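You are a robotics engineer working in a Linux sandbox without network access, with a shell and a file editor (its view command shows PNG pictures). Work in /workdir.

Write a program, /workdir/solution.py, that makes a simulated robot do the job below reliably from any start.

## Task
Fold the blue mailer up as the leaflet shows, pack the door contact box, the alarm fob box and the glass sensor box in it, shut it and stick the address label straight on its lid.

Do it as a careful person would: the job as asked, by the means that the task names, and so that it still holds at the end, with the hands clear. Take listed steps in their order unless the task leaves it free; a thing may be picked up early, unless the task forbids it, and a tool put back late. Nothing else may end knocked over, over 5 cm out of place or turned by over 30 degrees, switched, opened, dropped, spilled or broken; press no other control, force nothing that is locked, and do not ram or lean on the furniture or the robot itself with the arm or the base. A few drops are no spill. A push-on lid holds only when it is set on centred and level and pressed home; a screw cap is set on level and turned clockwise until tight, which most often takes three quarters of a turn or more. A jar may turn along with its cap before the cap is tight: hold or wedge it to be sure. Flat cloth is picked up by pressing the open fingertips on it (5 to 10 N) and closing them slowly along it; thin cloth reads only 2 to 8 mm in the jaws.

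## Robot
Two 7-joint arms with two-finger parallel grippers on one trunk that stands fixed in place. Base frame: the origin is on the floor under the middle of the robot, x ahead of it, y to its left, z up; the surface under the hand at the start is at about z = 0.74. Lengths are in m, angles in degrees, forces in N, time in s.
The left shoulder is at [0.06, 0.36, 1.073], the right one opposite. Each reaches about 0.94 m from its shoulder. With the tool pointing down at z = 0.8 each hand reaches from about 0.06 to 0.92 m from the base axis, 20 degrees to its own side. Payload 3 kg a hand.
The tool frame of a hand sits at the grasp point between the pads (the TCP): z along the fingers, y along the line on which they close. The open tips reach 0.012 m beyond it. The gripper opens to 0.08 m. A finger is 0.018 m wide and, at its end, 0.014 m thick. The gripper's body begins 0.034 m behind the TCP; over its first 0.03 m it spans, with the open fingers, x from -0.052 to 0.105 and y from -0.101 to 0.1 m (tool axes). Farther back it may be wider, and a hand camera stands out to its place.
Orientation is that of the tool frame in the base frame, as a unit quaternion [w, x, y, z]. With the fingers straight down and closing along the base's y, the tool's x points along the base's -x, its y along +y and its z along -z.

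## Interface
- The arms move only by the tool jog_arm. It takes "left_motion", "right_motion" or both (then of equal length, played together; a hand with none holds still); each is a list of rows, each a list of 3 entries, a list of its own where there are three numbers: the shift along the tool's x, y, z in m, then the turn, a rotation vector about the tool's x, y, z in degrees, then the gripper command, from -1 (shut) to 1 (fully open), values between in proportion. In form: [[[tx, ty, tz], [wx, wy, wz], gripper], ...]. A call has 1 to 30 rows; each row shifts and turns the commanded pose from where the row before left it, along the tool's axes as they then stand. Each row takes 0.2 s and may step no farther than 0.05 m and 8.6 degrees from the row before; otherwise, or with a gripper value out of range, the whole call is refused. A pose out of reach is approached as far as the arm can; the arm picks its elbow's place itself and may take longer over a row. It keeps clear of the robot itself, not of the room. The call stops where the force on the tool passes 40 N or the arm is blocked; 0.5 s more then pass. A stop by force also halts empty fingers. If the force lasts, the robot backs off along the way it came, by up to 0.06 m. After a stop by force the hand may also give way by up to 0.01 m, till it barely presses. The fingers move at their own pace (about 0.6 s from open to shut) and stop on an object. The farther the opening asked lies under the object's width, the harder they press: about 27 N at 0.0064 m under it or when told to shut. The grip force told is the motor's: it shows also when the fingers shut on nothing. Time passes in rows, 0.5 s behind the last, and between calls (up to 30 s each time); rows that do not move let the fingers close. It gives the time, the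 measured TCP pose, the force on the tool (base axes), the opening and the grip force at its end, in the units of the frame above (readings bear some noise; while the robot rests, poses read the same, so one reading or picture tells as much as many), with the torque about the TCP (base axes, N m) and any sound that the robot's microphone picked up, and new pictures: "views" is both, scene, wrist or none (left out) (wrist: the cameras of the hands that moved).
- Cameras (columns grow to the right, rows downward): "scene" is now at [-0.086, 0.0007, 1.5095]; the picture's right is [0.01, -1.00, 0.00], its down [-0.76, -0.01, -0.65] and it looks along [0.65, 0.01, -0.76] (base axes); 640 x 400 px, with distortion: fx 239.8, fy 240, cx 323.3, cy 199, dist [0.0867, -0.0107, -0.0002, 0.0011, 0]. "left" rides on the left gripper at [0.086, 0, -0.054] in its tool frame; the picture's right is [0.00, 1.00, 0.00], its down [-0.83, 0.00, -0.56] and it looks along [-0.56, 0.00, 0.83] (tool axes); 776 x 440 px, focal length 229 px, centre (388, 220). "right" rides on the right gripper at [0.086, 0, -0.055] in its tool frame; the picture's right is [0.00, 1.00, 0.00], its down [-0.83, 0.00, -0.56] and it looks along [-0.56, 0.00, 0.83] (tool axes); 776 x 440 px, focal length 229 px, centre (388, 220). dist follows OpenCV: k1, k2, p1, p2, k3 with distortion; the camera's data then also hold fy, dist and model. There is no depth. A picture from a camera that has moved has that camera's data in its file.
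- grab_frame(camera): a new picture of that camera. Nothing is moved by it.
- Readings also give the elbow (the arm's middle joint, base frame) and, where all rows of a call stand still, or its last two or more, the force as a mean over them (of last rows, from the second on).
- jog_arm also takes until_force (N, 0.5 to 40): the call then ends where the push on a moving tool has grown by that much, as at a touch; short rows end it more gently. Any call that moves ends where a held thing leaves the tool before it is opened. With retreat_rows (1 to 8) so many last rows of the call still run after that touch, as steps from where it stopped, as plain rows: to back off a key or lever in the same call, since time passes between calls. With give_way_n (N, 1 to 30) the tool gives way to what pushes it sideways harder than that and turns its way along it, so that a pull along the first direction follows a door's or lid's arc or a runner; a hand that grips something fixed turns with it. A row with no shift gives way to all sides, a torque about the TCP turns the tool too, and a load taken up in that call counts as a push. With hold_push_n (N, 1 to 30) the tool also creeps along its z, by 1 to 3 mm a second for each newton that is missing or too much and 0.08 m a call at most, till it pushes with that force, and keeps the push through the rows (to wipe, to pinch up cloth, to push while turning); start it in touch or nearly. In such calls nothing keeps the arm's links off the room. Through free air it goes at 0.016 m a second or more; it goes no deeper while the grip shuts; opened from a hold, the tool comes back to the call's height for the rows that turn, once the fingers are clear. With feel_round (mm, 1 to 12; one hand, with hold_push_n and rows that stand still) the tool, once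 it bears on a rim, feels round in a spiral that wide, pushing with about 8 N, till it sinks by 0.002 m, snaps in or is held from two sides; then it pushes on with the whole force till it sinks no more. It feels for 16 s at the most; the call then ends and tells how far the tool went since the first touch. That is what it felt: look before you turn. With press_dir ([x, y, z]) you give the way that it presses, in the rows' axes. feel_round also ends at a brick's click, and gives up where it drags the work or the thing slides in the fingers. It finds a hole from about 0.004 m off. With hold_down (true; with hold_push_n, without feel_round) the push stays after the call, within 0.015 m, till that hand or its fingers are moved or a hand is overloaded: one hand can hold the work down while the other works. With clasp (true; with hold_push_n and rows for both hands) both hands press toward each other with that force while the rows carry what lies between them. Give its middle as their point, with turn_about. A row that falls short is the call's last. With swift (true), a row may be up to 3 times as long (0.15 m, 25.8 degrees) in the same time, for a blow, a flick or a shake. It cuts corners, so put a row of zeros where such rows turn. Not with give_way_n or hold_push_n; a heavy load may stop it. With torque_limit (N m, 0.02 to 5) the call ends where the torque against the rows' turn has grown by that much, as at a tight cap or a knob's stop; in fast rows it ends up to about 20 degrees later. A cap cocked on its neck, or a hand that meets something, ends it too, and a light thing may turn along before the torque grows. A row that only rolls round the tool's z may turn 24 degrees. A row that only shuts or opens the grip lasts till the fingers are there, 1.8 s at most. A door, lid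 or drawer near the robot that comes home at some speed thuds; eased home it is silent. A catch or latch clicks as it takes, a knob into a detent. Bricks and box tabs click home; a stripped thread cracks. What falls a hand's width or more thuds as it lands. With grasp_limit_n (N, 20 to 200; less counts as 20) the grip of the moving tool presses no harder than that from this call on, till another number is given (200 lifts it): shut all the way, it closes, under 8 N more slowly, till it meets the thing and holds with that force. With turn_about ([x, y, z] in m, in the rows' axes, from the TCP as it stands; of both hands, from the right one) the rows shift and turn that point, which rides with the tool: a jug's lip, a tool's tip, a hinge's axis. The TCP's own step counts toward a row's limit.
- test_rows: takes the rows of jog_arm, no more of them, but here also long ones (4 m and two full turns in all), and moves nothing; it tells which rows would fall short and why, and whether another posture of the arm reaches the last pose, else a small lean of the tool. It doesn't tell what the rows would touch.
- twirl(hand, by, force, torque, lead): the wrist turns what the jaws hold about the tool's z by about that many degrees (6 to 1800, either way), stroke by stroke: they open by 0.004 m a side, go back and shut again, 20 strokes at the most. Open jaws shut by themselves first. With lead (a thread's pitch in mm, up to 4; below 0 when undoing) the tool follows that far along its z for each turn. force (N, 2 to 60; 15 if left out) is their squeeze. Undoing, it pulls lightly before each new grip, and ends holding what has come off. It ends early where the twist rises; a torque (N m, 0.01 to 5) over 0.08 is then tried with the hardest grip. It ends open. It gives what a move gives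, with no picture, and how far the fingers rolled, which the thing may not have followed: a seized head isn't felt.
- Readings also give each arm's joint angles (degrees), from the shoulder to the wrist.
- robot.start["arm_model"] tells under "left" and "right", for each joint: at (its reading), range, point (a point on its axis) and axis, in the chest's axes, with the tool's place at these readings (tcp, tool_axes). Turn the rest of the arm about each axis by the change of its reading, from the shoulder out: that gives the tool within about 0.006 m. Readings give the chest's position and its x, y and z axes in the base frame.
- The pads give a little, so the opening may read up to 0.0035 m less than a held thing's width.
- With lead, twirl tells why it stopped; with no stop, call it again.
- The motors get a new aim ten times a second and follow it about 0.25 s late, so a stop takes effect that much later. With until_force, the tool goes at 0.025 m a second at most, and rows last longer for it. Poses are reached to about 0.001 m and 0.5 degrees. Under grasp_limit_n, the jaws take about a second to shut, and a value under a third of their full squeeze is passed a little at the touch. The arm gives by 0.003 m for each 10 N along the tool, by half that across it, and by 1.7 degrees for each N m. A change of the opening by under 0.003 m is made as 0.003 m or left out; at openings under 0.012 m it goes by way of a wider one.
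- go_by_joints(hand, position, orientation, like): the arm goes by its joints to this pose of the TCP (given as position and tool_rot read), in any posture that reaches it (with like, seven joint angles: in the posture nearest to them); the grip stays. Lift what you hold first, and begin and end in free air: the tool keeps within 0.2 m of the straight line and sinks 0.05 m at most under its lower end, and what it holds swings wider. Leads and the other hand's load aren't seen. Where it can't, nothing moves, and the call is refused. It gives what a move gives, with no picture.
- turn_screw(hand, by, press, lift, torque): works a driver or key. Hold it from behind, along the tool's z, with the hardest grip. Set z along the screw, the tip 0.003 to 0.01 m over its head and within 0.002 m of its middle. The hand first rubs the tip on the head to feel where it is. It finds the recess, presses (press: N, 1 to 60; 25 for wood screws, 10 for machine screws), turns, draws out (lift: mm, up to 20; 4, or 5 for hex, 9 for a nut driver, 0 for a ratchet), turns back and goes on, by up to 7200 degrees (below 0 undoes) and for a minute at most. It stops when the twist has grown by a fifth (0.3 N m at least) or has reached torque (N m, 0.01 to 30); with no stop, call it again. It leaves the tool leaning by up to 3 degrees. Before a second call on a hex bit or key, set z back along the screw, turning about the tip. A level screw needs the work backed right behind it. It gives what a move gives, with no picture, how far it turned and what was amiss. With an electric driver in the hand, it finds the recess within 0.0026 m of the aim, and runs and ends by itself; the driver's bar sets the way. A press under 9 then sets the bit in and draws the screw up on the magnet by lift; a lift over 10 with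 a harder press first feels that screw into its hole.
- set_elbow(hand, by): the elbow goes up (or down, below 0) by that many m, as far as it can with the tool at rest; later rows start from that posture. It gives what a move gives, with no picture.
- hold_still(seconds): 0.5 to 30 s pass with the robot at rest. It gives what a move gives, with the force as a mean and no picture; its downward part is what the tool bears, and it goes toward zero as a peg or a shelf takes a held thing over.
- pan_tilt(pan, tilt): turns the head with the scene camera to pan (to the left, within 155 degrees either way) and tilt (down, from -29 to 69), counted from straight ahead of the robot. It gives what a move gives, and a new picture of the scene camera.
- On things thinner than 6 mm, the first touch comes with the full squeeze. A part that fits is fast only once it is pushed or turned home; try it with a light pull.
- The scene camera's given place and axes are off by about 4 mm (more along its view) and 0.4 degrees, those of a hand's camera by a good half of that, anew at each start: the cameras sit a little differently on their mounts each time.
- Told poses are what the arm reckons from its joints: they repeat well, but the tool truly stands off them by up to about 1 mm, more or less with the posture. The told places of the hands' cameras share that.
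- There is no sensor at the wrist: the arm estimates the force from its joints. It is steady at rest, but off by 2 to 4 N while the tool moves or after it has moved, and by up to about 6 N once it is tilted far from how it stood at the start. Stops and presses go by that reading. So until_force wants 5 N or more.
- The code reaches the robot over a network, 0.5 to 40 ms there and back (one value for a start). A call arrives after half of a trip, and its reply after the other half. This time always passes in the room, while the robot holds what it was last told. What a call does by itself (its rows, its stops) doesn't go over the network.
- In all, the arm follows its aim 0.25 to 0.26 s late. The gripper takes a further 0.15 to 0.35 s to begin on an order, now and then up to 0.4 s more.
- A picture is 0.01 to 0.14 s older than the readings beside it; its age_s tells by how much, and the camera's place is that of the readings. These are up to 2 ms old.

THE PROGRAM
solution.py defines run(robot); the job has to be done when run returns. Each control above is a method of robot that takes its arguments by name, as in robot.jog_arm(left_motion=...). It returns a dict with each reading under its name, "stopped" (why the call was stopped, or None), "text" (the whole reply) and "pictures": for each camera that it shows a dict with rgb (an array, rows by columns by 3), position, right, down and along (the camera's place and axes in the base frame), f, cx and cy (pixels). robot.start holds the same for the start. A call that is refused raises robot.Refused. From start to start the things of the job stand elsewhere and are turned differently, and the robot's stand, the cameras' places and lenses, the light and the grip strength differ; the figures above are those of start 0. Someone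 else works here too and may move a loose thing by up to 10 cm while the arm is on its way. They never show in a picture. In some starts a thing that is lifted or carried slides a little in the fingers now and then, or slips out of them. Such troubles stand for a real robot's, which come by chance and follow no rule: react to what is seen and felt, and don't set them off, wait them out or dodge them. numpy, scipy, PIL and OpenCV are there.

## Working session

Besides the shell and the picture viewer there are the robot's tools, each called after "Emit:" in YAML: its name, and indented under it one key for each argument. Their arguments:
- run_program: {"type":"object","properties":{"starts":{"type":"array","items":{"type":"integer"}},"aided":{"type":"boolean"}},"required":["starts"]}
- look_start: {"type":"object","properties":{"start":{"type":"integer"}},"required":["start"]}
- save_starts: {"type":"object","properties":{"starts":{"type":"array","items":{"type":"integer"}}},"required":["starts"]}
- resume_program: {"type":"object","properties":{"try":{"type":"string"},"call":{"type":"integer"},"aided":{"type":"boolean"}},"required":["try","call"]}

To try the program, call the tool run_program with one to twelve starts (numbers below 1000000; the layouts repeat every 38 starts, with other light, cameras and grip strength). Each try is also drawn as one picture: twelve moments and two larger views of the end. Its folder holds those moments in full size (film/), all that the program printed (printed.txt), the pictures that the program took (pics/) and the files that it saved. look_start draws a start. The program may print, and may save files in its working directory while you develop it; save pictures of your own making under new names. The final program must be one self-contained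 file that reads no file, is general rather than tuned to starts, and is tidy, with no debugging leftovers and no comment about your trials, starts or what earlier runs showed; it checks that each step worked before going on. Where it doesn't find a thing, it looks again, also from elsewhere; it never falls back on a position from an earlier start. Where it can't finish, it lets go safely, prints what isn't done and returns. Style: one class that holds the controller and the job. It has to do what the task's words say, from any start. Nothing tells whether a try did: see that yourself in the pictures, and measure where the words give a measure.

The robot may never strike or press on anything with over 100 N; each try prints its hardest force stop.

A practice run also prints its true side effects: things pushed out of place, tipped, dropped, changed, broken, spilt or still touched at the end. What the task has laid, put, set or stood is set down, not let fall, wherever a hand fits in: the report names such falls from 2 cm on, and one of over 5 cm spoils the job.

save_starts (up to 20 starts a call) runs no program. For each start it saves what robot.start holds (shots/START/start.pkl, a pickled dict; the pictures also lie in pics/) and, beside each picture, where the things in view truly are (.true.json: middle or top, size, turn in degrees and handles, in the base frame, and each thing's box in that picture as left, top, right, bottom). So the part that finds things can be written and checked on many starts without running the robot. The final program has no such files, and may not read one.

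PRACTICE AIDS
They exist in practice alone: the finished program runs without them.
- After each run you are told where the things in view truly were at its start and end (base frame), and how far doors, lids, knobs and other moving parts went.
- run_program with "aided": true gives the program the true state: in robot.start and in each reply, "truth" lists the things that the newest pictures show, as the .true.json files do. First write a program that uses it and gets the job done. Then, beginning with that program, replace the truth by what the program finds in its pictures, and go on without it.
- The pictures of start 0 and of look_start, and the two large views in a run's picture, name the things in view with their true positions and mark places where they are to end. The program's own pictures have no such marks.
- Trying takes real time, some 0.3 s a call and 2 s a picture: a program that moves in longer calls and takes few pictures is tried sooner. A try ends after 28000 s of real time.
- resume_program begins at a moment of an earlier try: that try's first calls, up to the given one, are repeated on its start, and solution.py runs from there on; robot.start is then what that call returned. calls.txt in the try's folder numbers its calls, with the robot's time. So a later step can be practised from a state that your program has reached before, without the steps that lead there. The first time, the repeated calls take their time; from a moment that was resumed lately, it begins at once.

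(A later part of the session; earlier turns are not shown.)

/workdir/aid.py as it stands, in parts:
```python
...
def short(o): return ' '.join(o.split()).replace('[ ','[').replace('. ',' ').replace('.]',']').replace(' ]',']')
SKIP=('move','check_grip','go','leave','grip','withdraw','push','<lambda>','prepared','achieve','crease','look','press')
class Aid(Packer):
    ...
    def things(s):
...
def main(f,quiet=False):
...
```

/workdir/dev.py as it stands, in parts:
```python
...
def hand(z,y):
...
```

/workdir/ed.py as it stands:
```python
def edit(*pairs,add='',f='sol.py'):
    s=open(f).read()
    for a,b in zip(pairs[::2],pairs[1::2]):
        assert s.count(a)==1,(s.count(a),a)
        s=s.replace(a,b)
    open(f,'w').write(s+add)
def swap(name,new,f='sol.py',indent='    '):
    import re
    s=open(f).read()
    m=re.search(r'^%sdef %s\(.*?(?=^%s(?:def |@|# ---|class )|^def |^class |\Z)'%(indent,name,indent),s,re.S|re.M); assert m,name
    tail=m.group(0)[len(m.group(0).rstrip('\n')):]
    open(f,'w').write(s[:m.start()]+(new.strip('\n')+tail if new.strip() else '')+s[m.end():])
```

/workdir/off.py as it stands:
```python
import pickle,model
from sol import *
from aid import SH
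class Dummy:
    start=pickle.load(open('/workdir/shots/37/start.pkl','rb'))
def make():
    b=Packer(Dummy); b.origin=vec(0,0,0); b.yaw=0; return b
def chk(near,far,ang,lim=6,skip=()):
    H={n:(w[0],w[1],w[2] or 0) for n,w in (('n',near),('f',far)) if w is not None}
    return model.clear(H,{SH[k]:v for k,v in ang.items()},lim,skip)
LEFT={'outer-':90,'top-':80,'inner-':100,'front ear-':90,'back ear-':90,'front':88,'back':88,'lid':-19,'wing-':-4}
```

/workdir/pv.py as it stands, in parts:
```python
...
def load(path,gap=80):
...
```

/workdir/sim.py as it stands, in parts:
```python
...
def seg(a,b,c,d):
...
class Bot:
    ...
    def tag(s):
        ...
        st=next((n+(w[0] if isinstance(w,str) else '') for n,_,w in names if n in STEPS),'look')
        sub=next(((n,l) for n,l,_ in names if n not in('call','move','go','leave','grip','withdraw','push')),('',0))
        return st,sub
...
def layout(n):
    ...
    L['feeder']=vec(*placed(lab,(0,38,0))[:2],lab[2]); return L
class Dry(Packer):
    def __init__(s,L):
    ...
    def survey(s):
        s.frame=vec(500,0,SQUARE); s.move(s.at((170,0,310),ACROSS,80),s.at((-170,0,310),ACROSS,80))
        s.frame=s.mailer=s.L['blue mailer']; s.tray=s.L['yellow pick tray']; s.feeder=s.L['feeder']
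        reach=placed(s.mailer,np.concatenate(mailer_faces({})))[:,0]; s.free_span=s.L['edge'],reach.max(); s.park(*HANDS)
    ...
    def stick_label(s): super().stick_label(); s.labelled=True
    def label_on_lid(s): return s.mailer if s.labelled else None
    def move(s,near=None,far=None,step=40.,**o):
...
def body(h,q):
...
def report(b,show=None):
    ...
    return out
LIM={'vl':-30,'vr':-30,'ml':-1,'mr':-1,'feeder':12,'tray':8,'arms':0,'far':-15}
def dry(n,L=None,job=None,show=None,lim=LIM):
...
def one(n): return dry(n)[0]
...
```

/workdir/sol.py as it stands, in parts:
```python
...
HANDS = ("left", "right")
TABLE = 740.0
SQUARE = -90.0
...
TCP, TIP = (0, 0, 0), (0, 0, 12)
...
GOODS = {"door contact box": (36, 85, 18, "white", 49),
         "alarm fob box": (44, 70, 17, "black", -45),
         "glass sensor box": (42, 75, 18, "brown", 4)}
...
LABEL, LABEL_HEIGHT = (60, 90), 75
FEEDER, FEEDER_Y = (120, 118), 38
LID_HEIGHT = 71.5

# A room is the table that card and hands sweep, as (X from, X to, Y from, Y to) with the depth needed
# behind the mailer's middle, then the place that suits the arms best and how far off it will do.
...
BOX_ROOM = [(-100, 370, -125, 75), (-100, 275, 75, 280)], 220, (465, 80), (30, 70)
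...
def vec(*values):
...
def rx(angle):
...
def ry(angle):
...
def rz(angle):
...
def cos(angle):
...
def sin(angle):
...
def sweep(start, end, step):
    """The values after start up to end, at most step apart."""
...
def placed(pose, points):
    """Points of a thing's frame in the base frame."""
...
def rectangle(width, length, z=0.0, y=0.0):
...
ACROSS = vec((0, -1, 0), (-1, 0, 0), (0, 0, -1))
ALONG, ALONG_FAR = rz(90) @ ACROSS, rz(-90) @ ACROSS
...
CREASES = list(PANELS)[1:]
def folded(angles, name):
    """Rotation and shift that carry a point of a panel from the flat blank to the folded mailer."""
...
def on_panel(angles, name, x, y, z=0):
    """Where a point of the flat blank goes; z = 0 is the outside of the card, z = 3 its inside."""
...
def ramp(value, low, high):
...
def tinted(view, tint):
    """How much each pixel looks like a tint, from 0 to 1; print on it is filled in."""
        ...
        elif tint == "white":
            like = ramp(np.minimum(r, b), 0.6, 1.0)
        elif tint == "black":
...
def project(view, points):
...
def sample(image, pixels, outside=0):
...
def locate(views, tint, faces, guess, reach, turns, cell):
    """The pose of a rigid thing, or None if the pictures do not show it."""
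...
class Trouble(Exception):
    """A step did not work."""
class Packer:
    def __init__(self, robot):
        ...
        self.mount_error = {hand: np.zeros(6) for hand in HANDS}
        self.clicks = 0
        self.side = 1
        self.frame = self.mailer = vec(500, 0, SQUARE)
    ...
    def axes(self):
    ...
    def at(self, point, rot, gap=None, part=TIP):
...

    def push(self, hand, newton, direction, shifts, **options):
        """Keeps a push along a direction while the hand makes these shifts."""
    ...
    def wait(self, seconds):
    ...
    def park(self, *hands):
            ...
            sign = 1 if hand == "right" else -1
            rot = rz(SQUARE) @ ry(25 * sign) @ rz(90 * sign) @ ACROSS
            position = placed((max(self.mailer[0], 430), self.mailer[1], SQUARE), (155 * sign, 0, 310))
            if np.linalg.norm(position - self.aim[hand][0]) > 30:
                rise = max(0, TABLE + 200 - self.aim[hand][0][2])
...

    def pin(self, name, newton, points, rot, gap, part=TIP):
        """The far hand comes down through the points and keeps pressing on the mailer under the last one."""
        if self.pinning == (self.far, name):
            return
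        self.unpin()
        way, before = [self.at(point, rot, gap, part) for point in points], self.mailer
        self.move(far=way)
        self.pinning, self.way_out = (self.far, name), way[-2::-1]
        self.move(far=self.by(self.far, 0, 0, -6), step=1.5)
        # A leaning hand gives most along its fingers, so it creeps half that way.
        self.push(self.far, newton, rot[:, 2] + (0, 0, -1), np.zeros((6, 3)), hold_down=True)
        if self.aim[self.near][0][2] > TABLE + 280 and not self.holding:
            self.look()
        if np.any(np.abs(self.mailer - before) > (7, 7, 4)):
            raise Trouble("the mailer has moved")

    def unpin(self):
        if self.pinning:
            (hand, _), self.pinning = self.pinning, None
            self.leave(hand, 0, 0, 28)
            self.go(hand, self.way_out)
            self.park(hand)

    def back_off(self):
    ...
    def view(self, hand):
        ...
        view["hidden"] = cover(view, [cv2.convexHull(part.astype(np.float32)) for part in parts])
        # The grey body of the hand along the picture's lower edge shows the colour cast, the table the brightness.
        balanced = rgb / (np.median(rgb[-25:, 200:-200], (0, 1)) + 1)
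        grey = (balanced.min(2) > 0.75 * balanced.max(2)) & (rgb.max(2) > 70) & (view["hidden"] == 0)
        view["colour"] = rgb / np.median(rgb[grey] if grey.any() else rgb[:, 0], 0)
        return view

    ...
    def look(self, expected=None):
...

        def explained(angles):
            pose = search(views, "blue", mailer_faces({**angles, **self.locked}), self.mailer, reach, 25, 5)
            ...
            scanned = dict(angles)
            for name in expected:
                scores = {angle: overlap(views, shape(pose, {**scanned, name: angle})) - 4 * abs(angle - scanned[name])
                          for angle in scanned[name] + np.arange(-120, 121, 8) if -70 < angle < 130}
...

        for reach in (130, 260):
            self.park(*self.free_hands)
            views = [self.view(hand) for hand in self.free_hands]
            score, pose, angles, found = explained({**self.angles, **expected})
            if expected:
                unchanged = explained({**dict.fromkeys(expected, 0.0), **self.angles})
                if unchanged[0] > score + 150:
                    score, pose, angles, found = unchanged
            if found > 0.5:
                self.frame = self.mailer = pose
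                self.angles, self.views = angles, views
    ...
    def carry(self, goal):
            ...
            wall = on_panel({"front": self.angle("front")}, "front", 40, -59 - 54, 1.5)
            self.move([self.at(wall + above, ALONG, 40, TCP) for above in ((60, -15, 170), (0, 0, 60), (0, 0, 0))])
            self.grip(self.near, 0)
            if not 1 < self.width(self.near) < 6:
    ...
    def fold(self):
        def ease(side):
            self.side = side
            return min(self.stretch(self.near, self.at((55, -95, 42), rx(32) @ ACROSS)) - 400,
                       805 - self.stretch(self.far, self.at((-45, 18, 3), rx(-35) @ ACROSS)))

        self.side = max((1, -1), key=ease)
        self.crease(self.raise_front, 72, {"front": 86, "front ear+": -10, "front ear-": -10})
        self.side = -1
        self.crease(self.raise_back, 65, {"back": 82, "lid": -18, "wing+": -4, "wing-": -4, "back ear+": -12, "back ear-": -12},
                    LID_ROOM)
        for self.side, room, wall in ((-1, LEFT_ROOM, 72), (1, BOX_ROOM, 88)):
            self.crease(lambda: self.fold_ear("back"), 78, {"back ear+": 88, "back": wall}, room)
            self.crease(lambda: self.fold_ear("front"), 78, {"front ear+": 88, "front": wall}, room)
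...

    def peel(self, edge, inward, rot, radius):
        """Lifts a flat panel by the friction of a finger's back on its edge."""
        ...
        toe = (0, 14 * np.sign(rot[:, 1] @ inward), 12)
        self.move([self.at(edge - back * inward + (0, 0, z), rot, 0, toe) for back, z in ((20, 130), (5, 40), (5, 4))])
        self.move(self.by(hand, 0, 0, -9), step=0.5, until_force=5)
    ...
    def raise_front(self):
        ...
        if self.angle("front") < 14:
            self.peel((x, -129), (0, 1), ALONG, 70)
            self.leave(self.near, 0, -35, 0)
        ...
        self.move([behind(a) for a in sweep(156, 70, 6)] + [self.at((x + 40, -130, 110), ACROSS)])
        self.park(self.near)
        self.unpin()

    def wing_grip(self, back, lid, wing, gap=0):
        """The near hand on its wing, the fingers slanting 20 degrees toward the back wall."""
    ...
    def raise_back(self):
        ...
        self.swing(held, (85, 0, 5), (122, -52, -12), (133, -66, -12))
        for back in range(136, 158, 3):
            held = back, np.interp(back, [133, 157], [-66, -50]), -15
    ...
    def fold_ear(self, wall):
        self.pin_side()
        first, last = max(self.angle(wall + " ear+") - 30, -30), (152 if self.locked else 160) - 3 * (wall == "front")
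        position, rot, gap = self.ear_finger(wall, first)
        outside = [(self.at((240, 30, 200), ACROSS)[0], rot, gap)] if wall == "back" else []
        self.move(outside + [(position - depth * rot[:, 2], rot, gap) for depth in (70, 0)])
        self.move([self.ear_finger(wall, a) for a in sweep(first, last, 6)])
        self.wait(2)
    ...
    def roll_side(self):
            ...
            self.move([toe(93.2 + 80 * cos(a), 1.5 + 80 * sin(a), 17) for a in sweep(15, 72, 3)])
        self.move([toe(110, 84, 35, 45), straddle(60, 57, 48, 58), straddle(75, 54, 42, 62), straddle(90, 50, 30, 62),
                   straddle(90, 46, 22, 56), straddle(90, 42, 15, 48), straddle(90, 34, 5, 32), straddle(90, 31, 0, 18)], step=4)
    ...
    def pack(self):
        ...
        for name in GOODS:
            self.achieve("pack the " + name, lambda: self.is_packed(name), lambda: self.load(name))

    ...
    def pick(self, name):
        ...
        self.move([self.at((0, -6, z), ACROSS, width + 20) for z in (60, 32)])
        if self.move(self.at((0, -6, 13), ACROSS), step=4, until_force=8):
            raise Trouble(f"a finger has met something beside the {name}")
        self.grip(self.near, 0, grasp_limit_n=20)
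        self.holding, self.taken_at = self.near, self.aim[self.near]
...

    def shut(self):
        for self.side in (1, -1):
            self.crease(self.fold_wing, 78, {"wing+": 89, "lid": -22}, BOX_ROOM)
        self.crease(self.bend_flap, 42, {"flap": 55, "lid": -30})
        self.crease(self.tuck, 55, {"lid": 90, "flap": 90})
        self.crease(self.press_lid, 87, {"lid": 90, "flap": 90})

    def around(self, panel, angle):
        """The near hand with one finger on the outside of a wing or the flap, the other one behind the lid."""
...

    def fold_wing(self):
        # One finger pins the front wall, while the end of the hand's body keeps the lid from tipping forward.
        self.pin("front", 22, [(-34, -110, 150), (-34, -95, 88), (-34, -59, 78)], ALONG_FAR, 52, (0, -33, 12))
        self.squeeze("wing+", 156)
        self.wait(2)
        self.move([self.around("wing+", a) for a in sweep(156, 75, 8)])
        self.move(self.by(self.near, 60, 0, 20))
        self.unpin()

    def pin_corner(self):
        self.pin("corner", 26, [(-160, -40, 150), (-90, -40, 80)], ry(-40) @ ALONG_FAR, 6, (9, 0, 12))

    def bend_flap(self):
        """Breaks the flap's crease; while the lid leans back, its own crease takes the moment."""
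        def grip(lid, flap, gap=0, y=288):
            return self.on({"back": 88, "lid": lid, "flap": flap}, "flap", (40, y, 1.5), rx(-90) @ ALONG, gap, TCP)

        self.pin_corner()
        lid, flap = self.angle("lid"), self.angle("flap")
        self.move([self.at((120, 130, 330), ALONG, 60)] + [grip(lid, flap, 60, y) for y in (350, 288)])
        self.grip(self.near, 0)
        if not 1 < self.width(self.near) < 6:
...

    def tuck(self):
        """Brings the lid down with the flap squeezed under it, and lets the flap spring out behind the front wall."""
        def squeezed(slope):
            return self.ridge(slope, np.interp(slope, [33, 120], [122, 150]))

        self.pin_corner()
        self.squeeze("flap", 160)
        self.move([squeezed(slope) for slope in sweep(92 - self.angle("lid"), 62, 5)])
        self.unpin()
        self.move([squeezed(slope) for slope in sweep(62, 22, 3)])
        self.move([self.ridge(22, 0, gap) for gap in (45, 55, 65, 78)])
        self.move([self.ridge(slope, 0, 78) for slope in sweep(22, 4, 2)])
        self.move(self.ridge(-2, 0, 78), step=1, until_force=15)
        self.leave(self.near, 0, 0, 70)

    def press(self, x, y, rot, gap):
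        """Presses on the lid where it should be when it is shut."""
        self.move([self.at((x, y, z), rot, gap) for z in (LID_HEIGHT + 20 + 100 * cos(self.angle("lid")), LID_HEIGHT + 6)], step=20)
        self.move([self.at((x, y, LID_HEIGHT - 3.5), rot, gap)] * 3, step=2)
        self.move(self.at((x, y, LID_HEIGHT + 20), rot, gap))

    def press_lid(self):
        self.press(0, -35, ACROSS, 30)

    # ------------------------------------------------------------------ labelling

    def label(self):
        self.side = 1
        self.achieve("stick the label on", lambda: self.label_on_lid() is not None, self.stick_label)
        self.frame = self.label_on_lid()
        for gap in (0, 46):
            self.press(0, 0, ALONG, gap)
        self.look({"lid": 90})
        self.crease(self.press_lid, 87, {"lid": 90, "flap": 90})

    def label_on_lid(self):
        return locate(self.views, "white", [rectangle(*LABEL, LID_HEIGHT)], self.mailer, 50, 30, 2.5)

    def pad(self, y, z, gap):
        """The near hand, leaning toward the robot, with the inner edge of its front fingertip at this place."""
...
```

```bash
cd /workdir; cp sol.py sol_071.py; cat > e5.py <<'E'
from ed import *
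edit('''            like = ramp(np.minimum(r, b), 0.6, 1.0)''','''            like = ramp(np.minimum(r, b), 0.6, 1.0) * ramp(warmth, 0.5, 0.3)''',
'''        self.clicks = 0
''','''        self.colour_cast = {}
        self.clicks = 0
''',
'''        # The grey body of the hand along the picture's lower edge shows the colour cast, the table the brightness.
        balanced = rgb / (np.median(rgb[-25:, 200:-200], (0, 1)) + 1)
        grey = (balanced.min(2) > 0.75 * balanced.max(2)) & (rgb.max(2) > 70) & (view["hidden"] == 0)
        view["colour"] = rgb / np.median(rgb[grey] if grey.any() else rgb[:, 0], 0)
''','''        # Most of what is grey is the table: it shows the brightness and, in a camera's first picture, its colour cast.
        balanced = rgb / self.colour_cast.get(hand, 1)
        grey = (balanced.min(2) > 0.75 * balanced.max(2)) & (rgb.max(2) > 70) & (view["hidden"] == 0)
        table = np.median(rgb[grey] if grey.any() else rgb[:, 0], 0)
        self.colour_cast.setdefault(hand, table)
        view["colour"] = rgb / table
''',
'''            rot = rz(SQUARE) @ ry(25 * sign) @ rz(90 * sign) @ ACROSS
            position = placed((max(self.mailer[0], 430), self.mailer[1], SQUARE), (155 * sign, 0, 310))
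''','''            rot = rz(self.mailer[2]) @ ry(25 * sign) @ rz(90 * sign) @ ACROSS
            position = placed(self.mailer, (155 * sign, 0, 310))
            position[0] = max(position[0], 430)
''',
'''        for back in range(136, 158, 3):''','''        for back in range(136, 152, 3):''',
'''"back ear+": -12, "back ear-": -12},''','''"back ear+": -15, "back ear-": -15},''',
'''        first, last = max(self.angle(wall + " ear+") - 30, -30), (152 if self.locked else 160) - 3 * (wall == "front")
        position, rot, gap = self.ear_finger(wall, first)
        outside''','''        ear = self.angle(wall + " ear+")
        first, last = max(ear - 30, 0), (152 if self.locked else 160) - 3 * (wall == "front")
        position, rot, gap = self.ear_finger(wall, first)
        beyond = 15 + 55 * sin(max(-ear, 0)) + 66 * max(cos(self.angle(wall)), 0)
        position += self.axes[:, 1] * (beyond if wall == "back" else -beyond)
        outside''',
'''        self.move([self.ear_finger(wall, a) for a in sweep(first, last, 6)])''','''        self.move([self.ear_finger(wall, a) for a in [first, *sweep(first, last, 6)]])''',
'''            self.move([self.at(wall + above, ALONG, 40, TCP) for above in ((60, -15, 170), (0, 0, 60), (0, 0, 0))])
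''','''            self.move([self.at(wall + above, ALONG, 40, TCP) for above in ((60, -15, 170), (0, 0, 45))])
            self.feel(self.near, self.at(wall, ALONG, 40, TCP))
''',
'''    def push(self, hand''','''    def feel(self, hand, way):
        """Goes slowly along a way that should be free."""
        if self.go(hand, way, step=5, until_force=10):
            raise Trouble("a finger has met something")

    def push(self, hand''',
'''        if self.move(self.at((0, -6, 13), ACROSS), step=4, until_force=8):
            raise Trouble(f"a finger has met something beside the {name}")
''','''        self.feel(self.near, self.at((0, -6, 13), ACROSS))
''',
'''        self.move([toe(110, 84, 35, 45), straddle(60''','''        self.bear(12)  # so lightly that the mailer can slide to the middle of the closing fingers
        self.move([toe(110, 84, 35, 45), straddle(60''',
)
swap('pin','''
    def pin(self, name, newton, points, rot, gap, part=TIP):
        """The far hand comes down through the points and keeps pressing on the mailer under the last one."""
        if self.pinning == (self.far, name):
            self.bear(newton)
            return
        self.unpin()
        way, before = [self.at(point, rot, gap, part) for point in points], self.mailer
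        self.move(far=way[:-1] + [self.at((*points[-1][:2], max(points[-1][2], 85)), rot, gap, part)])
        self.feel(self.far, way[-1])
        self.pinning, self.way_out = (self.far, name), way[-2::-1]
        self.move(far=self.by(self.far, 0, 0, -6), step=1.5)
        self.bear(newton)
        if self.aim[self.near][0][2] > TABLE + 280 and not self.holding:
            self.look()
        if np.any(np.abs(self.mailer - before) > (7, 7, 4)):
            raise Trouble("the mailer has moved")

    def bear(self, newton):
        """Sets the force of the pinning hand. A leaning hand gives most along its fingers, so it creeps half that way."""
        fingers = self.axes.T @ self.aim[self.far][1][:, 2]
        self.push(self.far, newton, fingers + (0, 0, -1), np.zeros((6, 3)), hold_down=True)
''')
edit('''        def explained(angles):''','''        def explained(angles, unsure):''',
'''            for name in expected:
                scores''','''            for name in unsure:
                scores''',
'''        for reach in (130, 260):
            self.park(*self.free_hands)
            views = [self.view(hand) for hand in self.free_hands]
            score, pose, angles, found = explained({**self.angles, **expected})
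            if expected:
                unchanged = explained({**dict.fromkeys(expected, 0.0), **self.angles})
                if unchanged[0] > score + 150:
                    score, pose, angles, found = unchanged
            if found > 0.5:
''','''        for reach, unsure in ((130, expected), (260, [name for name in CREASES if name not in self.locked])):
            self.park(*self.free_hands)
            if expected.get("lid", 0) > 45:  # a lid that is ajar only shows from low at the side
                self.move(*[self.by(hand, 0, 0, -140) if hand in self.free_hands else None for hand in (self.near, self.far)])
            views = [self.view(hand) for hand in self.free_hands]
            self.park(*self.free_hands)
            known = {**dict.fromkeys(unsure, 0.0), **self.angles}
            score, pose, angles, found = explained({**known, **expected}, unsure)
            if expected:
                unchanged = explained(known, unsure)
                if unchanged[0] > score + 150:
                    score, pose, angles, found = unchanged
            if found > 0.65:
''')
swap('is_packed','''
    def covered(self, tint, height):
        """How many square mm of a level plane between the mailer's walls are seen in a tint."""
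        grid = placed(self.mailer, np.stack(np.meshgrid(np.arange(-78, 79, 2), np.arange(-50, 51, 2), height), -1)[:, :, 0])
        return max(4 * sample(tinted(view, tint) * (1 - tinted(view, "blue")), project(view, grid)).sum() for view in self.views)

    def is_packed(self, name):
        width, length, height, tint, _ = GOODS[name]
        return not self.holding and self.covered(tint, 3 + height) > 0.55 * width * length
''')
swap('shut','''
    def shut(self):
        for self.side in (1, -1):
            self.crease(self.fold_wing, 78, {"wing+": 89, "lid": -22}, BOX_ROOM)
        self.crease(self.bend_flap, 42, {"flap": 55, "lid": -30})
        self.achieve("tuck the flap in", lambda: self.angle("lid") > 55 and self.angle("flap") > 82, self.tuck, SHUT)
        self.crease(self.press_lid, 87, SHUT)
''')
edit('LID_HEIGHT = 71.5\n','LID_HEIGHT = 71.5\nSHUT = {"lid": 90, "flap": 90}\n')
swap('around',''); swap('squeeze','')
swap('fold_wing','''
    def fold_wing(self):
        """Squeezes a wing toward the lid, with one finger on its outside and the other one behind the lid."""
        def around(angle):
            rot, normal = rz(18) @ ry(90) @ ACROSS, vec(sin(angle), 0, -cos(angle))
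            tip = on_panel({"wing+": angle}, "wing+", 82 + np.interp(angle, [90, 155], [46, 35]), 202)
            tip += normal * (np.abs(normal @ rot) @ (9, 7, 0))
            gap = 62 if angle < 100 else tip[2] - 7 + np.interp(angle, [100, 135], [20, 0])
            return self.on({"back": 88, "lid": self.angle("lid")}, "lid", tip, rot, gap, (0, gap / 2 + 7, 12))

        # One finger pins the front wall, while the end of the hand's body keeps the lid from tipping forward.
        self.pin("front", 22, [(-34, -110, 150), (-34, -95, 88), (-34, -59, 78)], ALONG_FAR, 52, (0, -33, 12))
        first = self.angle("wing+") - 22
        position, rot, gap = around(first)
        self.move([(position - 25 * rot[:, 2] + (0, 0, 70), rot, gap), (position, rot, gap)])
        self.move([around(a) for a in sweep(first, 156, 6)])
        self.wait(2)
        self.move([around(a) for a in sweep(156, 75, 8)])
        self.move(self.by(self.near, 60, 0, 20))
        self.unpin()
''')
swap('ridge','''
    def astride(self, slope, flap, gap=None):
        """The near hand with its front finger on the flap; without a gap, the other finger just touches the lid."""
        angles = {"back": 90, "lid": 90 - slope, "flap": flap}
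        rot = rx(np.interp(slope, [23, 62, 120], [27, -12, -30]))
        into_flap, into_lid = (folded(angles, panel)[0][:, 2] for panel in ("flap", "lid"))
        tip = 14 * (rot[:, 1] @ into_flap < 0)  # at first it is the outer edge of the fingertip that touches
        touch = on_panel(angles, "flap", 25, 244.6 + 31 + tip) + tip * rot[:, 1]
        if gap is None:
            gap = (on_panel(angles, "lid", 25, 244.6) - touch) @ into_lid / (rot[:, 1] @ into_lid)
        return self.at(touch, rot @ ALONG, gap, (0, -np.sign(ALONG[1, 1]) * gap / 2, 12))
''')
swap('tuck','''
    def tuck(self):
        """Brings the lid down with the flap held under it, and lets the flap spring out behind the front wall.

        The flap is folded no farther than it has to be, for it is its spring that keeps the lid shut.
        """
        def on_lid(slope, lean, gap):
            touch = on_panel({"back": 90, "lid": 90 - slope}, "lid", 25, 244.6 - 40)
            return self.at(touch, rx(lean) @ ALONG, gap, (0, np.sign(ALONG[1, 1]) * gap / 2, 12))

        self.pin_corner()
        slope, first = 92 - self.angle("lid"), self.angle("flap") - 18
        position, rot, gap = self.astride(slope, first, 56)
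        self.move([(position - depth * rot[:, 2], rot, gap) for depth in (35, 0)])
        self.move([self.astride(slope, a, 56) for a in sweep(first, 118, 6)])
        self.move([self.astride(a, 118, 56) for a in sweep(slope, 62, 5)])
        self.move([self.astride(62, 118, gap) for gap in (52, 52, 48, 48, 44, 44, None, None)])
        self.unpin()
        self.move([self.astride(a, 118) for a in sweep(62, 23, 3)])
        self.move([on_lid(23, lean, gap) for lean, gap in ((25, 44), (23, 49), (20, 55), (17, 62), (14, 70), (12, 78))], step=2)
        self.move([on_lid(a, 6 + a / 4, 78) for a in sweep(23, 4, 2)])
        self.move(on_lid(-2, 6, 78), step=1, until_force=15)
        self.wait(2)
        self.leave(self.near, 0, 0, 70)
''')
swap('label_on_lid','''
    def is_labelled(self):
        return not self.holding and self.covered("white", LID_HEIGHT) > 0.4 * LABEL[0] * LABEL[1]
''')
swap('label','''
    def label(self):
        self.side = 1
        self.achieve("stick the label on", self.is_labelled, self.stick_label)
        for gap in (0, 32, 64):
            self.press(0, 0, ALONG, gap)
        self.look(SHUT)
        self.crease(self.press_lid, 87, SHUT)
        self.look()
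        label = locate(self.views, "white", [rectangle(*LABEL, LID_HEIGHT)], self.mailer, 50, 30, 2.5)
        if label is None or abs(label[2] - self.mailer[2]) > 8:
            raise Trouble("the label does not lie straight on the lid")
''')
E
python3 e5.py; sed -i 's/def label_on_lid(s): return s.mailer if s.labelled else None/def is_labelled(s): return s.labelled/; s/^class Dry(Packer):/sol.locate=lambda v,t,f,g,*a:g\nclass Dry(Packer):/' sim.py; sed -i "s/if n not in('call','move','go'/if n not in('call','feel','bear','move','go'/" sim.py; sed -i "s/^SKIP=('move',/SKIP=('move','feel','bear',/" aid.py
cat > t26.py <<'E'
from off import *
b=make(); b.frame=vec(0,0,0); b.side=1
def W(w): return (w[0]-vec(0,0,740),w[1],w[2])
BOX={**LEFT,'outer+':90,'top+':80,'inner+':100,'front ear+':90,'back ear+':90,'front':90,'back':90,'wing+':89,'wing-':89}
far=W(b.at((-90,-40,72),ry(-40)@ALONG_FAR,6,(9,0,12)))
for s,T,g,Tt in ((122,37,56,55),(122,60,56,60),(122,88,56,88),(122,92,56,92),(122,118,56,118),(90,118,56,118),(62,118,56,118),(62,118,None,118),(40,118,None,118),(23,118,None,118),(42,50,56,68),(42,118,56,118),(56,47,56,65)):
    w=b.astride(s,T,g); print(s,T,round(w[2],1),W(w)[0].round(1),chk(W(w),far if s>40 else None,{**BOX,'lid':90-s,'flap':Tt},9,('f.tip+/Lo','f.tip-/Lo','/Lt','/Li','/Lf','f.tip-/F','f.tip+/F')))
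t=on_panel({'back':90,'lid':67},'lid',25,244.6-40); print(t, b.at(t,rx(27)@ALONG,39.5,(0,np.sign(ALONG[1,1])*39.5/2,12))[0]-(0,0,740))
E
python3 t26.py
```

```text
122 37 56 [ 25.  159.7 204. ] f.body/Lw 7
122 60 56 [ 25.  142.3 199.5] n.tip+/T 0, f.body/Lw 7
122 88 56 [ 25.  125.6 185.5] n.tip+/T 0, f.body/Lw 7
122 92 56 [ 25.  123.9 182.9] n.tip+/T -0, f.body/Lw 7
122 118 56 [ 25.  119.2 169.7] n.tip+/T 0, f.body/Lw 7
90 118 56 [ 25.   61.4 175.2] n.tip+/T 0, f.body/L 8, f.body/Lw 7
62 118 56 [ 25.   16.5 154.7] n.tip+/T 0, f.body/L 8, f.body/Lw 8, f.tip+/Lw -1, f.fin+/Lw 2
62 118 38.6 [ 25.    8.  156.5] n.tip+/T 0, n.tip-/L 1, f.body/L 8, f.body/Lw 8, f.tip+/Lw -1, f.fin+/Lw 2
40 118 38.6 [ 25.  -19.8 131.3] n.tip+/T 0, n.tip-/L 1
23 118 38.6 [ 25.  -33.5 105.7] n.tip+/F 7, n.tip+/T 0, n.tip-/L 1
42 50 56 [ 25.  -31.  162.1] f.body/L 8, f.body/Lw 8, f.rear/L 6, f.tip+/Lw -6, f.fin+/Lw 2, f.tip-/Lw -6, f.fin-/Lw 8
42 118 56 [ 25.   -9.1 135.2] n.tip+/T 0, f.body/L 8, f.body/Lw 8, f.rear/L 6, f.tip+/T 7, f.tip+/Lw -6, f.fin+/Lw 2, f.tip-/T 7, f.tip-/Lw -6, f.fin-/Lw 8
56 47 56 [ 25.   -6.3 183.6] f.body/L 8, f.body/Lw 8, f.rear/T 1, f.rear/Lw 9, f.tip+/Lw -4, f.fin+/Lw 2, f.tip-/Lw 8
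[ 25.   -9.1 103. ] [ 25.  -32.1 104.8]
```

```bash
cd /workdir; sed -i "s/'arms':0,/'arms':25,/" sim.py; time python3 sim.py 2>&1 | cut -c1-260
```

```text
0 [537 -74 -111] [451 -85] [467 80] 886s | raise_front- arms 1_34:817; fold_earb+ arms 14_53:912; fold_earf+ arms 24_53:910
1 [513 -159 -61] [463 -150] [471 35] 878s | raise_front- arms 2_34:817; fold_earb+ arms 14_53:912; fold_earf+ arms 24_53:910
2 [543  88 -109] [461 65] [466 175] 895s | raise_front+ arms 1_43:817; fold_earb+ arms 14_53:912; fold_earf+ arms 24_53:910
3 [533 107 -105] [464  0] [465 80] 888s | raise_front+ arms 2_43:817; fold_earb+ arms 14_53:912; fold_earf+ arms 24_53:910
4 [461 -162 -104] [446 -95] [466 75] 894s | raise_front- arms 1_34:817; fold_earb+ arms 15_53:910; fold_earf+ arms 22_53:910
5 [527 -77 -98] [450 -105] [462 75] 888s | raise_front- arms 2_34:817; fold_earb+ arms 13_53:910; fold_earf+ arms 24_53:912
6 [577 50 -96] [468 40] [472 110] 891s | raise_front+ arms 2_43:817; fold_earb+ arms 13_53:910; fold_earf+ arms 24_53:912
7 [492 -126 -100] [474 -90] [468 80] 889s | raise_front- arms 2_34:817; fold_earb+ arms 14_53:912; fold_earf+ arms 24_53:910
8 [431  38 -111] [409 20] [471 20] [461 135] 914s | raise_front+ arms 2_43:817; fold_earb+ arms 14_53:912; fold_earf+ arms 24_53:910
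9 [524 -81 -115] [470 -100] [464 80] 889s | raise_front- arms 1_34:817; fold_earb+ arms 15_53:910; fold_earf+ arms 22_53:910
10 [490 -38 -74] [466 -50] [465 80] 882s | raise_front- arms 2_34:817; fold_earb+ arms 15_53:910; fold_earf+ arms 22_53:910
11 [558 -83 -122] [507 -45] [507 80] 890s | raise_front- arms 2_34:817; fold_earb+ arms 13_53:910; fold_earf+ arms 24_53:912
12 [468 -73 -90] [448 -45] [463 80] 882s | raise_front- arms 1_34:817; fold_earb+ arms 15_53:910; fold_earf+ arms 22_53:910
13 [466 -38 -96] [409 -45] [479 -45] [467 80] 915s | raise_front- arms 2_34:817; fold_earb+ arms 13_53:910; fold_earf+ arms 24_53:912
14 [558 -49 -60] [469 -60] [469 80] 886s | raise_front- arms -17_30:534; fold_earb+ arms 15_53:910; fold_earf+ arms 22_53:910
15 [478  40 -108] [462 15] [465 125] 887s | raise_front+ arms 1_43:817; fold_earb+ arms 13_53:910; fold_earf+ arms 24_53:912
16 [478 41 -84] [459 45] [457 145] 885s | raise_front+ arms 2_43:817; fold_earb+ arms 13_53:910; fold_earf+ arms 24_53:912
17 [597 -140 -111] [469 -100] [467 40] 882s | raise_front- arms 2_34:817; fold_earb+ arms 14_53:912; fold_earf+ arms 24_53:910
18 [581 91 -79] [521  5] [521 75] 887s | raise_front+ arms 2_43:817; fold_earb+ arms 15_53:910; fold_earf+ arms 22_53:910
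19 [506 -48 -77] [470 -30] [466 80] 891s | raise_front- arms 2_34:817; fold_earb+ arms 13_53:910; fold_earf+ arms 24_53:912
20 [535  30 -110] [436 10] [414 -10] [451 115] 913s | raise_front+ arms 1_43:817; raise_back- feeder 11_r:548; carry- feeder 11_r:565; fold_earb+ arms 13_53:910; fold_earf+ arms 24_53:912
21 [370 -11 -80] [355  0] [475  5] [466 125] 918s | raise_front- arms 1_34:817; raise_front- vl -35_:815; fold_earb+ arms 14_53:912; fold_earf+ arms 24_53:910; fold_wing+ far -47_r:1069; fold_wing- far -51_l:1069; bend_flap- far -29_l:1090; tuck- far -69_l:111
22 [437 -11 -77] [423 -10] [471 -10] [464 90] 922s | raise_front- arms 2_34:817; fold_earb+ arms 13_53:910; fold_earf+ arms 24_53:912; pick- vl -35_:1027
23 [476 -42 -86] [417 -40] [464 85] 884s | raise_front- arms 2_34:817; fold_earb+ arms 13_53:910; fold_earf+ arms 24_53:912
24 [391  45 -113] [371 50] [451 60] [464 185] 914s | raise_front+ arms 2_43:817; fold_earb+ arms 13_53:910; fold_earf+ arms 24_53:912; fold_wing+ far -30_r:1069; fold_wing- far -34_l:1069; tuck- far -52_l:1119
25 [558 -27 -138] [470 -140] [465 45] 883s | raise_front- arms 1_34:817; fold_earb+ arms 15_53:910; fold_earf+ arms 22_53:910
26 [452  10 -133] [394 -30] [474 -50] [464 80] 926s | raise_front+ arms -5_03:534; carry- vr -40_:566; fold_earb+ arms 15_53:910; fold_earf+ arms 22_53:910; tuck- far -31_l:1119
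27 [484 -84 -67] [433 -100] [467 80] 894s | raise_front- arms 1_34:817; fold_earb+ arms 14_53:912; fold_earf+ arms 24_53:910
28 [503 -16 -70] [468 -30] [463 80] 882s | raise_front- arms 1_34:817; fold_earb+ arms 14_53:912; fold_earf+ arms 24_53:910
29 [574 39 -93] [515 -10] [515 80] 880s | raise_front+ arms 2_43:817; fold_earb+ arms 13_53:910; fold_earf+ arms 24_53:912
30 [519 -74 -72] [465 -85] [468 80] 887s | raise_front- arms 1_34:817; fold_earb+ arms 14_53:912; fold_earf+ arms 24_53:910
31 [441 -110 -74] [426 -130] [473 -130] [466 50] 912s | raise_front- arms 2_34:817; fold_earb+ arms 14_53:912; fold_earf+ arms 24_53:910; pick- vl -46_:1027
32 [492 -68 -70] [453 -55] [467 80] 886s | raise_front- arms 1_34:817; fold_earb+ arms 14_53:912; fold_earf+ arms 24_53:910
33 [545 42 -57] [470 20] [468 85] 892s | raise_front+ arms 2_43:817; raise_front+ vr -31_:819; fold_earb+ arms 13_53:910; fold_earf+ arms 24_53:912
34 [561  46 -103] [469 -10] [463 80] 887s | raise_front+ arms 2_43:817; fold_earb+ arms 15_53:910; fold_earf+ arms 22_53:910
35 [556 -55 -72] [463 -90] [466 80] 889s | raise_front- arms 1_34:817; fold_earb+ arms 14_53:912; fold_earf+ arms 24_53:910
36 [499 -23 -72] [470 -20] [464 105] 891s | raise_front- arms 1_34:817; fold_earb+ arms 15_53:910; fold_earf+ arms 22_53:910; pick- vl -50_:1027
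37 [575 -14 -118] [468  5] [462 105] 881s | raise_front- arms 2_34:817; fold_earb+ arms 15_53:910; fold_earf+ arms 22_53:910
real	2m59.598s
user	5m54.964s
sys	0m0.412s
```

```bash
cd /workdir; cat > t27.py <<'E'
from sim import *
def job(b):
    b.survey()
    def crease(act,*a,**k): act(); raise Trouble('')
    b.crease=crease; b.fold()
for n in map(int,sys.argv[1:]):
    o,b=dry(n,job=job); last=None; rows=[]
    for k,(tag,side,m,H,moved,ang) in enumerate(b.robot.rec):
        A,B=[body(h,H[h][2]) for h in HANDS]
        d=min((1000*(seg(a[0],a[1],c[0],c[1])-a[2]-c[2]),i,j) for i,a in enumerate(A) for j,c in enumerate(B))
        rows.append((tag[1],d,moved,H))
    for t,g in itertools.groupby(rows,lambda r:(r[0],r[2])):
        r=min(g,key=lambda r:r[1])
        if r[1][0]<45 and r[1][1:] not in((3,4),(4,3)): print(n,t,'%.0f %d%d'%r[1],*[r[3][h][0][0]*1000 for h in HANDS],*[r[3][h][2] for h in HANDS])
E
python3 t27.py 14 26 25 33 1 11 27
```

```text
14 (('peel', 793), ['left']) 8 10 [405. -54. 911.] [602. -76. 758.] [ 30.  11.  20. 132.  -5.  33.  -6.] [35. 59. -9. 72.  6. 85. -5.]
14 (('park', 534), ['left']) -17 30 [412. -12. 959.] [602. -76. 758.] [ 59.   1. -12. 136.  -3.  38.  64.] [35. 59. -9. 72.  6. 85. -5.]
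26 (('peel', 793), ['right']) 8 01 [501.  26. 758.] [354.   1. 955.] [38. 48.  0. 92. -3. 74. -3.] [ 59.  -7.  -9. 150.  -4.  27.   7.]
26 (('park', 534), ['right']) -7 03 [501.  26. 758.] [347. -24. 984.] [38. 48.  0. 92. -3. 74. -3.] [ 93. -19. -44. 150. -31.  38.  81.]
1 (('peel', 793), ['left']) 18 10 [ 385. -117.  955.] [ 557. -186.  758.] [ 31.  10.  25. 128.  -6.  31.  -1.] [ 29.  45.  -8. 100.   1.  70.  -9.]
1 (('park', 534), ['left']) 6 30 [ 382. -100.  977.] [ 557. -186.  758.] [ 58.   6.  -2. 129.  -6.  37.  59.] [ 29.  45.  -8. 100.   1.  70.  -9.]
27 (('park', 534), ['left']) 34 30 [345. -29. 959.] [ 524. -116.  758.] [ 69.  -3. -15. 142.  -5.  37.  66.] [ 30.  44.  -4. 100.   5.  71.   1.]
```

```bash
cd /workdir; python3 - <<'E'
from ed import *
edit('''        self.park(self.near)
        self.unpin()

    def wing_grip''','''        self.unpin()

    def wing_grip''')
E
cat > t28.py <<'E'
from sim import *
def one(a):
    n,side=a
    def job(b):
        b.survey(); b.side=side; b.raise_front(); b.park(*HANDS)
    o,b=dry(n,job=job); R=report(b)
    m=min((v[0],k[1]+v[1]) for k,v in R.items() if k[1][0]=='m' and k[0][:5]!='surve'); D=[]
    for k,(tag,side_,mm,H,moved,ang) in enumerate(b.robot.rec[::2]):
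        A,B=[body(h,H[h][2]) for h in HANDS]
        D.append(min((1000*(seg(a[0],a[1],c[0],c[1])-a[2]-c[2]),tag[1][0]) for i,a in enumerate(A) for j,c in enumerate(B) if min(i,j)<2))
    b.frame=b.L['blue mailer']; b.side=side
    e=(b.stretch(b.near,b.at((55,-95,42),rx(32)@ACROSS))-400,805-b.stretch(b.far,b.at((-45,18,3),rx(-35)@ACROSS)))
    return '%+d e%.0f,%.0f m%.0f%s d%.0f%s'%(side,*e,*m,*min(D))
from multiprocessing import Pool
N=[int(a) for a in sys.argv[1:]] or range(38)
out=Pool(2).map(one,[(n,s) for n in N for s in (1,-1)])
for i,n in enumerate(N): print(n,layout(n)['blue mailer'],out[2*i],'|',out[2*i+1])
E
python3 t28.py 14 26 25 33 1 11 27 21 22 28 35 36 32 24 8 37 18 17
```

```text
14 [558. -49. -60.] +1 e-10,118 m-7mr@6 d36raise_front | -1 e158,58 m3ml@7 d8peel
26 [ 452.   10. -133.] +1 e125,116 m1mr@7 d8peel | -1 e-64,260 m-25ml@6 d36raise_front
25 [ 558.  -27. -138.] +1 e162,9 m-10ml@4 d-58peel | -1 e53,192 m9ml@6 d35raise_front
33 [545.  42. -57.] +1 e26,171 m0mr@6 d36raise_front | -1 e87,19 m0ml@7 d-12peel
1 [ 513. -159.  -61.] +1 e-85,97 m-234mr@7 d31raise_front | -1 e231,143 m0ml@7 d18peel
11 [ 558.  -83. -122.] +1 e60,-14 m-13ml@4 d22peel | -1 e60,169 m7ml@6 d36raise_front
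27 [484. -84. -67.] +1 e-95,147 m-34mr@6 d36raise_front | -1 e129,143 m0ml@7 d36raise_front
21 [370. -11. -80.] +1 e-101,247 m0mr@7 d36raise_front | -1 e-21,219 m0ml@7 d36raise_front
22 [437. -11. -77.] +1 e-76,199 m0mr@1 d36raise_front | -1 e11,160 m0ml@7 d36raise_front
28 [503. -16. -70.] +1 e-43,156 m-18mr@6 d36raise_front | -1 e67,98 m0ml@7 d36raise_front
35 [556. -55. -72.] +1 e-23,88 m-10mr@6 d36raise_front | -1 e120,73 m18ml@7 d36raise_front
36 [499. -23. -72.] +1 e-49,152 m-18mr@6 d36raise_front | -1 e65,108 m0ml@7 d36raise_front
32 [492. -68. -70.] +1 e-81,141 m-43mr@6 d36raise_front | -1 e108,132 m0ml@7 d36raise_front
24 [ 391.   45. -113.] +1 e64,202 m0mr@7 d36raise_front | -1 e-139,243 m0ml@4 d36raise_front
8 [ 431.   38. -111.] +1 e61,168 m0mr@7 d36raise_front | -1 e-108,209 m-54ml@4 d36raise_front
37 [ 575.  -14. -118.] +1 e109,14 m-97ml@4 d12peel | -1 e31,123 m2ml@6 d36raise_front
18 [581.  91. -79.] +1 e92,105 m19mr@6 d36raise_front | -1 e9,-9 m-3mr@4 d36raise_front
17 [ 597. -140. -111.] +1 e15,-65 m-62ml@4 d-3raise_front | -1 e127,120 m19ml@6 d36raise_front
```

```bash
cd /workdir; python3 - <<'E'
from ed import *
edit('''    def peel(self, edge, inward, rot, radius):''','''    def peel(self, edge, inward, rot, radius, start=(20, 0, 130)):''',
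'''        self.move([self.at(edge - back * inward + (0, 0, z), rot, 0, toe) for back, z in ((20, 130), (5, 40), (5, 4))])''',
'''        self.move([self.at(edge - 5 * inward + above, rot, 0, toe) for above in (start, (0, 0, 40), (0, 0, 4))])''',
'''self.peel((x, -129), (0, 1), ALONG, 70)''','''self.peel((x, -129), (0, 1), ALONG, 70, (80, 0, 90))''')
E
python3 t28.py 14 26 1 33 21 24 22
```

```text
14 [558. -49. -60.] +1 e-10,118 m-7mr@6 d36raise_front | -1 e158,58 m4ml@7 d36raise_front
26 [ 452.   10. -133.] +1 e125,116 m0mr@7 d36raise_front | -1 e-64,260 m-25ml@6 d36raise_front
1 [ 513. -159.  -61.] +1 e-85,97 m-234mr@7 d30raise_front | -1 e231,143 m0ml@7 d36raise_front
33 [545.  42. -57.] +1 e26,171 m-214mr@7 d26raise_front | -1 e87,19 m0ml@7 d22raise_front
21 [370. -11. -80.] +1 e-101,247 m0mr@4 d36raise_front | -1 e-21,219 m0ml@7 d36raise_front
24 [ 391.   45. -113.] +1 e64,202 m0mr@7 d36raise_front | -1 e-139,243 m-30ml@3 d22raise_front
22 [437. -11. -77.] +1 e-76,199 m0mr@1 d36raise_front | -1 e11,160 m0ml@7 d36raise_front
```

```bash
cd /workdir; cat > t29.py <<'E'
from sim import *
n,side=int(sys.argv[1]),int(sys.argv[2])
def job(b):
    b.survey(); b.side=side; b.raise_front(); b.park(*HANDS)
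o,b=dry(n,job=job)
for t,g in itertools.groupby(b.robot.rec,lambda r:(r[0][1],r[4])):
    g=list(g)
    if t[1]==[b.near] and t[0][0]!='park':
        for r in g[len(g)//2::max(1,len(g)//2)][:1]+g[-1:]: print(t[0],r[3][b.near][2],'%.0f'%r[3][b.near][3])
E
python3 t29.py 33 1; python3 t29.py 22 -1
```

```text
('peel', 793) [  52.   17.  -22.  141.   16.   24. -106.] 0
('peel', 793) [  52.   28.  -13.  138.   23.   15. -105.] 0
('peel', 794) [  52.   29.  -12.  138.   24.   15. -105.] 0
('peel', 794) [  52.   29.  -12.  138.   24.   15. -105.] 0
('peel', 795) [  52.   29.  -12.  138.   24.   15. -105.] 0
('peel', 795) [  52.   29.  -12.  138.   24.   15. -105.] 0
('peel', 798) [  53.   27.  -14.  138.   22.   17. -104.] 0
('peel', 798) [  55.   24.  -17.  138.   20.   20. -102.] 0
('peel', 799) [  55.   23.  -18.  137.   18.   22. -101.] 0
('peel', 799) [  56.   23.  -19.  135.   18.   24. -101.] 0
('raise_front', 812) [  57.   20.  -19.  140.   17.   22. -100.] 0
('raise_front', 812) [  57.   19.  -19.  142.   17.   21. -100.] 0
('raise_front', 815) [  64.   33.  -20.  126.  133.    4. -115.] 1
('raise_front', 815) [  55.   39.  -12.  113.  122.    0. -107.] 1
('raise_front', 817) [ 47.  40.  -2. 112. 110.  -5. -98.] 1
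('raise_front', 817) [ 37.  41.   9. 113.  96. -10. -89.] 0
('raise_front', 819) [  66.   34.  -23.  121.  136.    5. -118.] 0
('raise_front', 819) [  18.   31.   16.  110.  164.  -33. -168.] 46
('peel', 793) [ 25.   4.  28. 162.  -7.  15. -17.] 1
('peel', 793) [ 40.  23.  12. 149. -30.   9.   3.] 0
('peel', 794) [ 41.  24.  11. 149. -31.   9.   4.] 0
('peel', 794) [ 41.  24.  11. 149. -31.   9.   4.] 0
('peel', 795) [ 40.  24.  11. 149. -31.   9.   4.] 0
('peel', 795) [ 40.  24.  11. 149. -31.   9.   4.] 0
('peel', 798) [ 37.  21.  14. 150. -28.  11.   1.] 0
('peel', 798) [ 33.  18.  19. 151. -24.  14.  -3.] 0
('peel', 799) [ 30.  16.  21. 151. -21.  16.  -6.] 0
('peel', 799) [ 28.  15.  23. 150. -19.  17.  -9.] 0
('raise_front', 812) [ 30.  14.  23. 152. -20.  16.  -5.] 0
('raise_front', 812) [ 31.  13.  24. 153. -20.  16.  -4.] 0
('raise_front', 815) [110.  30. -50. 150. -41.   5. 119.] 0
('raise_front', 815) [103.  37. -53. 146. -40.  -1. 112.] 0
('raise_front', 817) [ 97.  36. -49. 145. -40.  -1. 109.] 0
('raise_front', 817) [ 94.  35. -46. 145. -40.  -1. 108.] 0
('raise_front', 819) [116.  34. -59. 150. -39.   4. 116.] 0
('raise_front', 819) [ 93.  -3. -40. 159.  -4.  23.  69.] 0
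```

```bash
cd /workdir; python3 jl.py 071 49 226 233 q; python3 - <<'E'
import sys; sys.path.insert(0,'/workdir')
import pickle,arm,numpy as np,lay
np.set_printoptions(precision=0,suppress=True)
f=open('/workdir/runs/071_start49/joints.pkl','rb')
while True:
    n,who,c,k,q0,q1,st,F=pickle.load(f)
    if n==230: break
p,R,P,A=arm.fk('left',np.array(q1['left'])); print(p*1000); print((np.array(P)*1000-(0,0,740)))
for k,t in lay.things(11).items():
    if 'blue mailer ' not in k: print(k,t.get('centre'),t.get('size'),t.get('yaw'))
E
```

```text
226 find:624 jog_arm l15 l[0,0,0] r[0,0,1]  l[12,19,-12,96,5,65,-1] r[50,-7,-21,133,28,44,-80]
228 approach:959 jog_arm l9 l[0,1,0] r[2,0,2]  l[16,42,-10,86,9,52,6] r[50,-7,-21,133,28,44,-80]
230 pick:995 jog_arm l10 l[0,1,1] r[3,1,2]  l[17,44,-9,99,10,38,6] r[50,-7,-21,133,28,44,-80]
231 pick:996 jog_arm l5 until_fo l[-1,0,0] r[3,0,2]  l[16,46,-8,98,10,37,5] r[50,-7,-21,133,28,44,-80]
232 pick:998 jog_arm l3 grasp_li l[-1,1,0] r[3,0,2]  l[16,46,-8,98,10,37,5] r[50,-7,-21,133,28,44,-80]
233 pick:1001 jog_arm l7 l[0,1,-1] r[2,0,2]  l[17,35,-10,100,8,45,7] r[50,-7,-21,133,28,44,-80]
[717. 263. 785.]
[[ 60. 360. 333.]
 [ 60. 360. 333.]
 [270. 297. 561.]
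 [330. 293. 504.]
 [630. 267. 252.]
 [630. 267. 252.]
 [718. 263. 145.]]
blue mailer [0.558, -0.083, 0.741] [0.186, 0.118, 0.003] -122.0
door contact box [0.723, 0.266, 0.753] [0.085, 0.036, 0.018] 3.0
alarm fob box [0.714, 0.343, 0.752] [0.07, 0.044, 0.017] 7.0
glass sensor box [0.705, 0.421, 0.753] [0.075, 0.042, 0.018] 10.0
address label [0.581, -0.433, 0.815] [0.06, 0.09, 0.0] -87.0
label feeder [0.619, -0.431, 0.777] [0.12, 0.118, 0.075] -87.0
```

```bash
cd /workdir; python3 - <<'E'
from ed import *
edit('''        def ease(side):
            self.side = side
            return min(self.stretch(self.near, self.at((55, -95, 42), rx(32) @ ACROSS)) - 400,
                       805 - self.stretch(self.far, self.at((-45, 18, 3), rx(-35) @ ACROSS)))

        self.side = max((1, -1), key=ease)
        self.crease(self.raise_front, 72,''','''        def ease(side):
            self.side = side
            return min(self.stretch(self.near, self.at((55, -95, 42), rx(32) @ ACROSS)) - 400,
                       805 - self.stretch(self.far, self.at((-45, 18, 3), rx(-35) @ ACROSS))) - 40 * tried.count(side)

        def from_easier_side():
            self.side = max((1, -1), key=ease)
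            tried.append(self.side)
            self.raise_front()

        tried = []
        self.crease(from_easier_side, 72,''')
E
sed -i "s/'prepared',/'prepared','from_easier_side',/" aid.py
cat > solution.py <<'E'
import sys; sys.path.insert(0,'/workdir')
from aid import *
def job(b):
    b.trace=('tuck',)
    b.survey(); b.fold(); b.pack(); b.shut(); b.label()
run=main(job,True)
E
python3 sim.py 12 20 14 21 33 | cut -c1-300; rm -f state/*
```

```text
12 [468 -73 -90] [448 -45] [463 80] 882s | raise_front- arms 1_34:822; fold_earb+ arms 15_53:914; fold_earf+ arms 22_53:914
20 [535  30 -110] [436 10] [414 -10] [451 115] 913s | raise_front+ arms 1_43:822; raise_back- feeder 11_r:548; carry- feeder 11_r:565; fold_earb+ arms 13_53:914; fold_earf+ arms 24_53:916
14 [558 -49 -60] [469 -60] [469 80] 886s | raise_front- arms 2_34:822; fold_earb+ arms 15_53:914; fold_earf+ arms 22_53:914
21 [370 -11 -80] [355  0] [475  5] [466 125] 918s | raise_front- arms 1_34:822; raise_front- vl -37_:820; fold_earb+ arms 14_53:916; fold_earf+ arms 24_53:914; fold_wing+ far -47_r:1073; fold_wing- far -51_l:1073; bend_flap- far -29_l:1094; tuck- far -69_l:1123
33 [545 42 -57] [470 20] [468 85] 892s | look+ mr -214_@7:534; raise_front+ arms 2_43:822; raise_front+ vr -46_:824; raise_front+ mr -46_@5:824; fold_earb+ arms 13_53:914; fold_earf+ arms 24_53:916
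```

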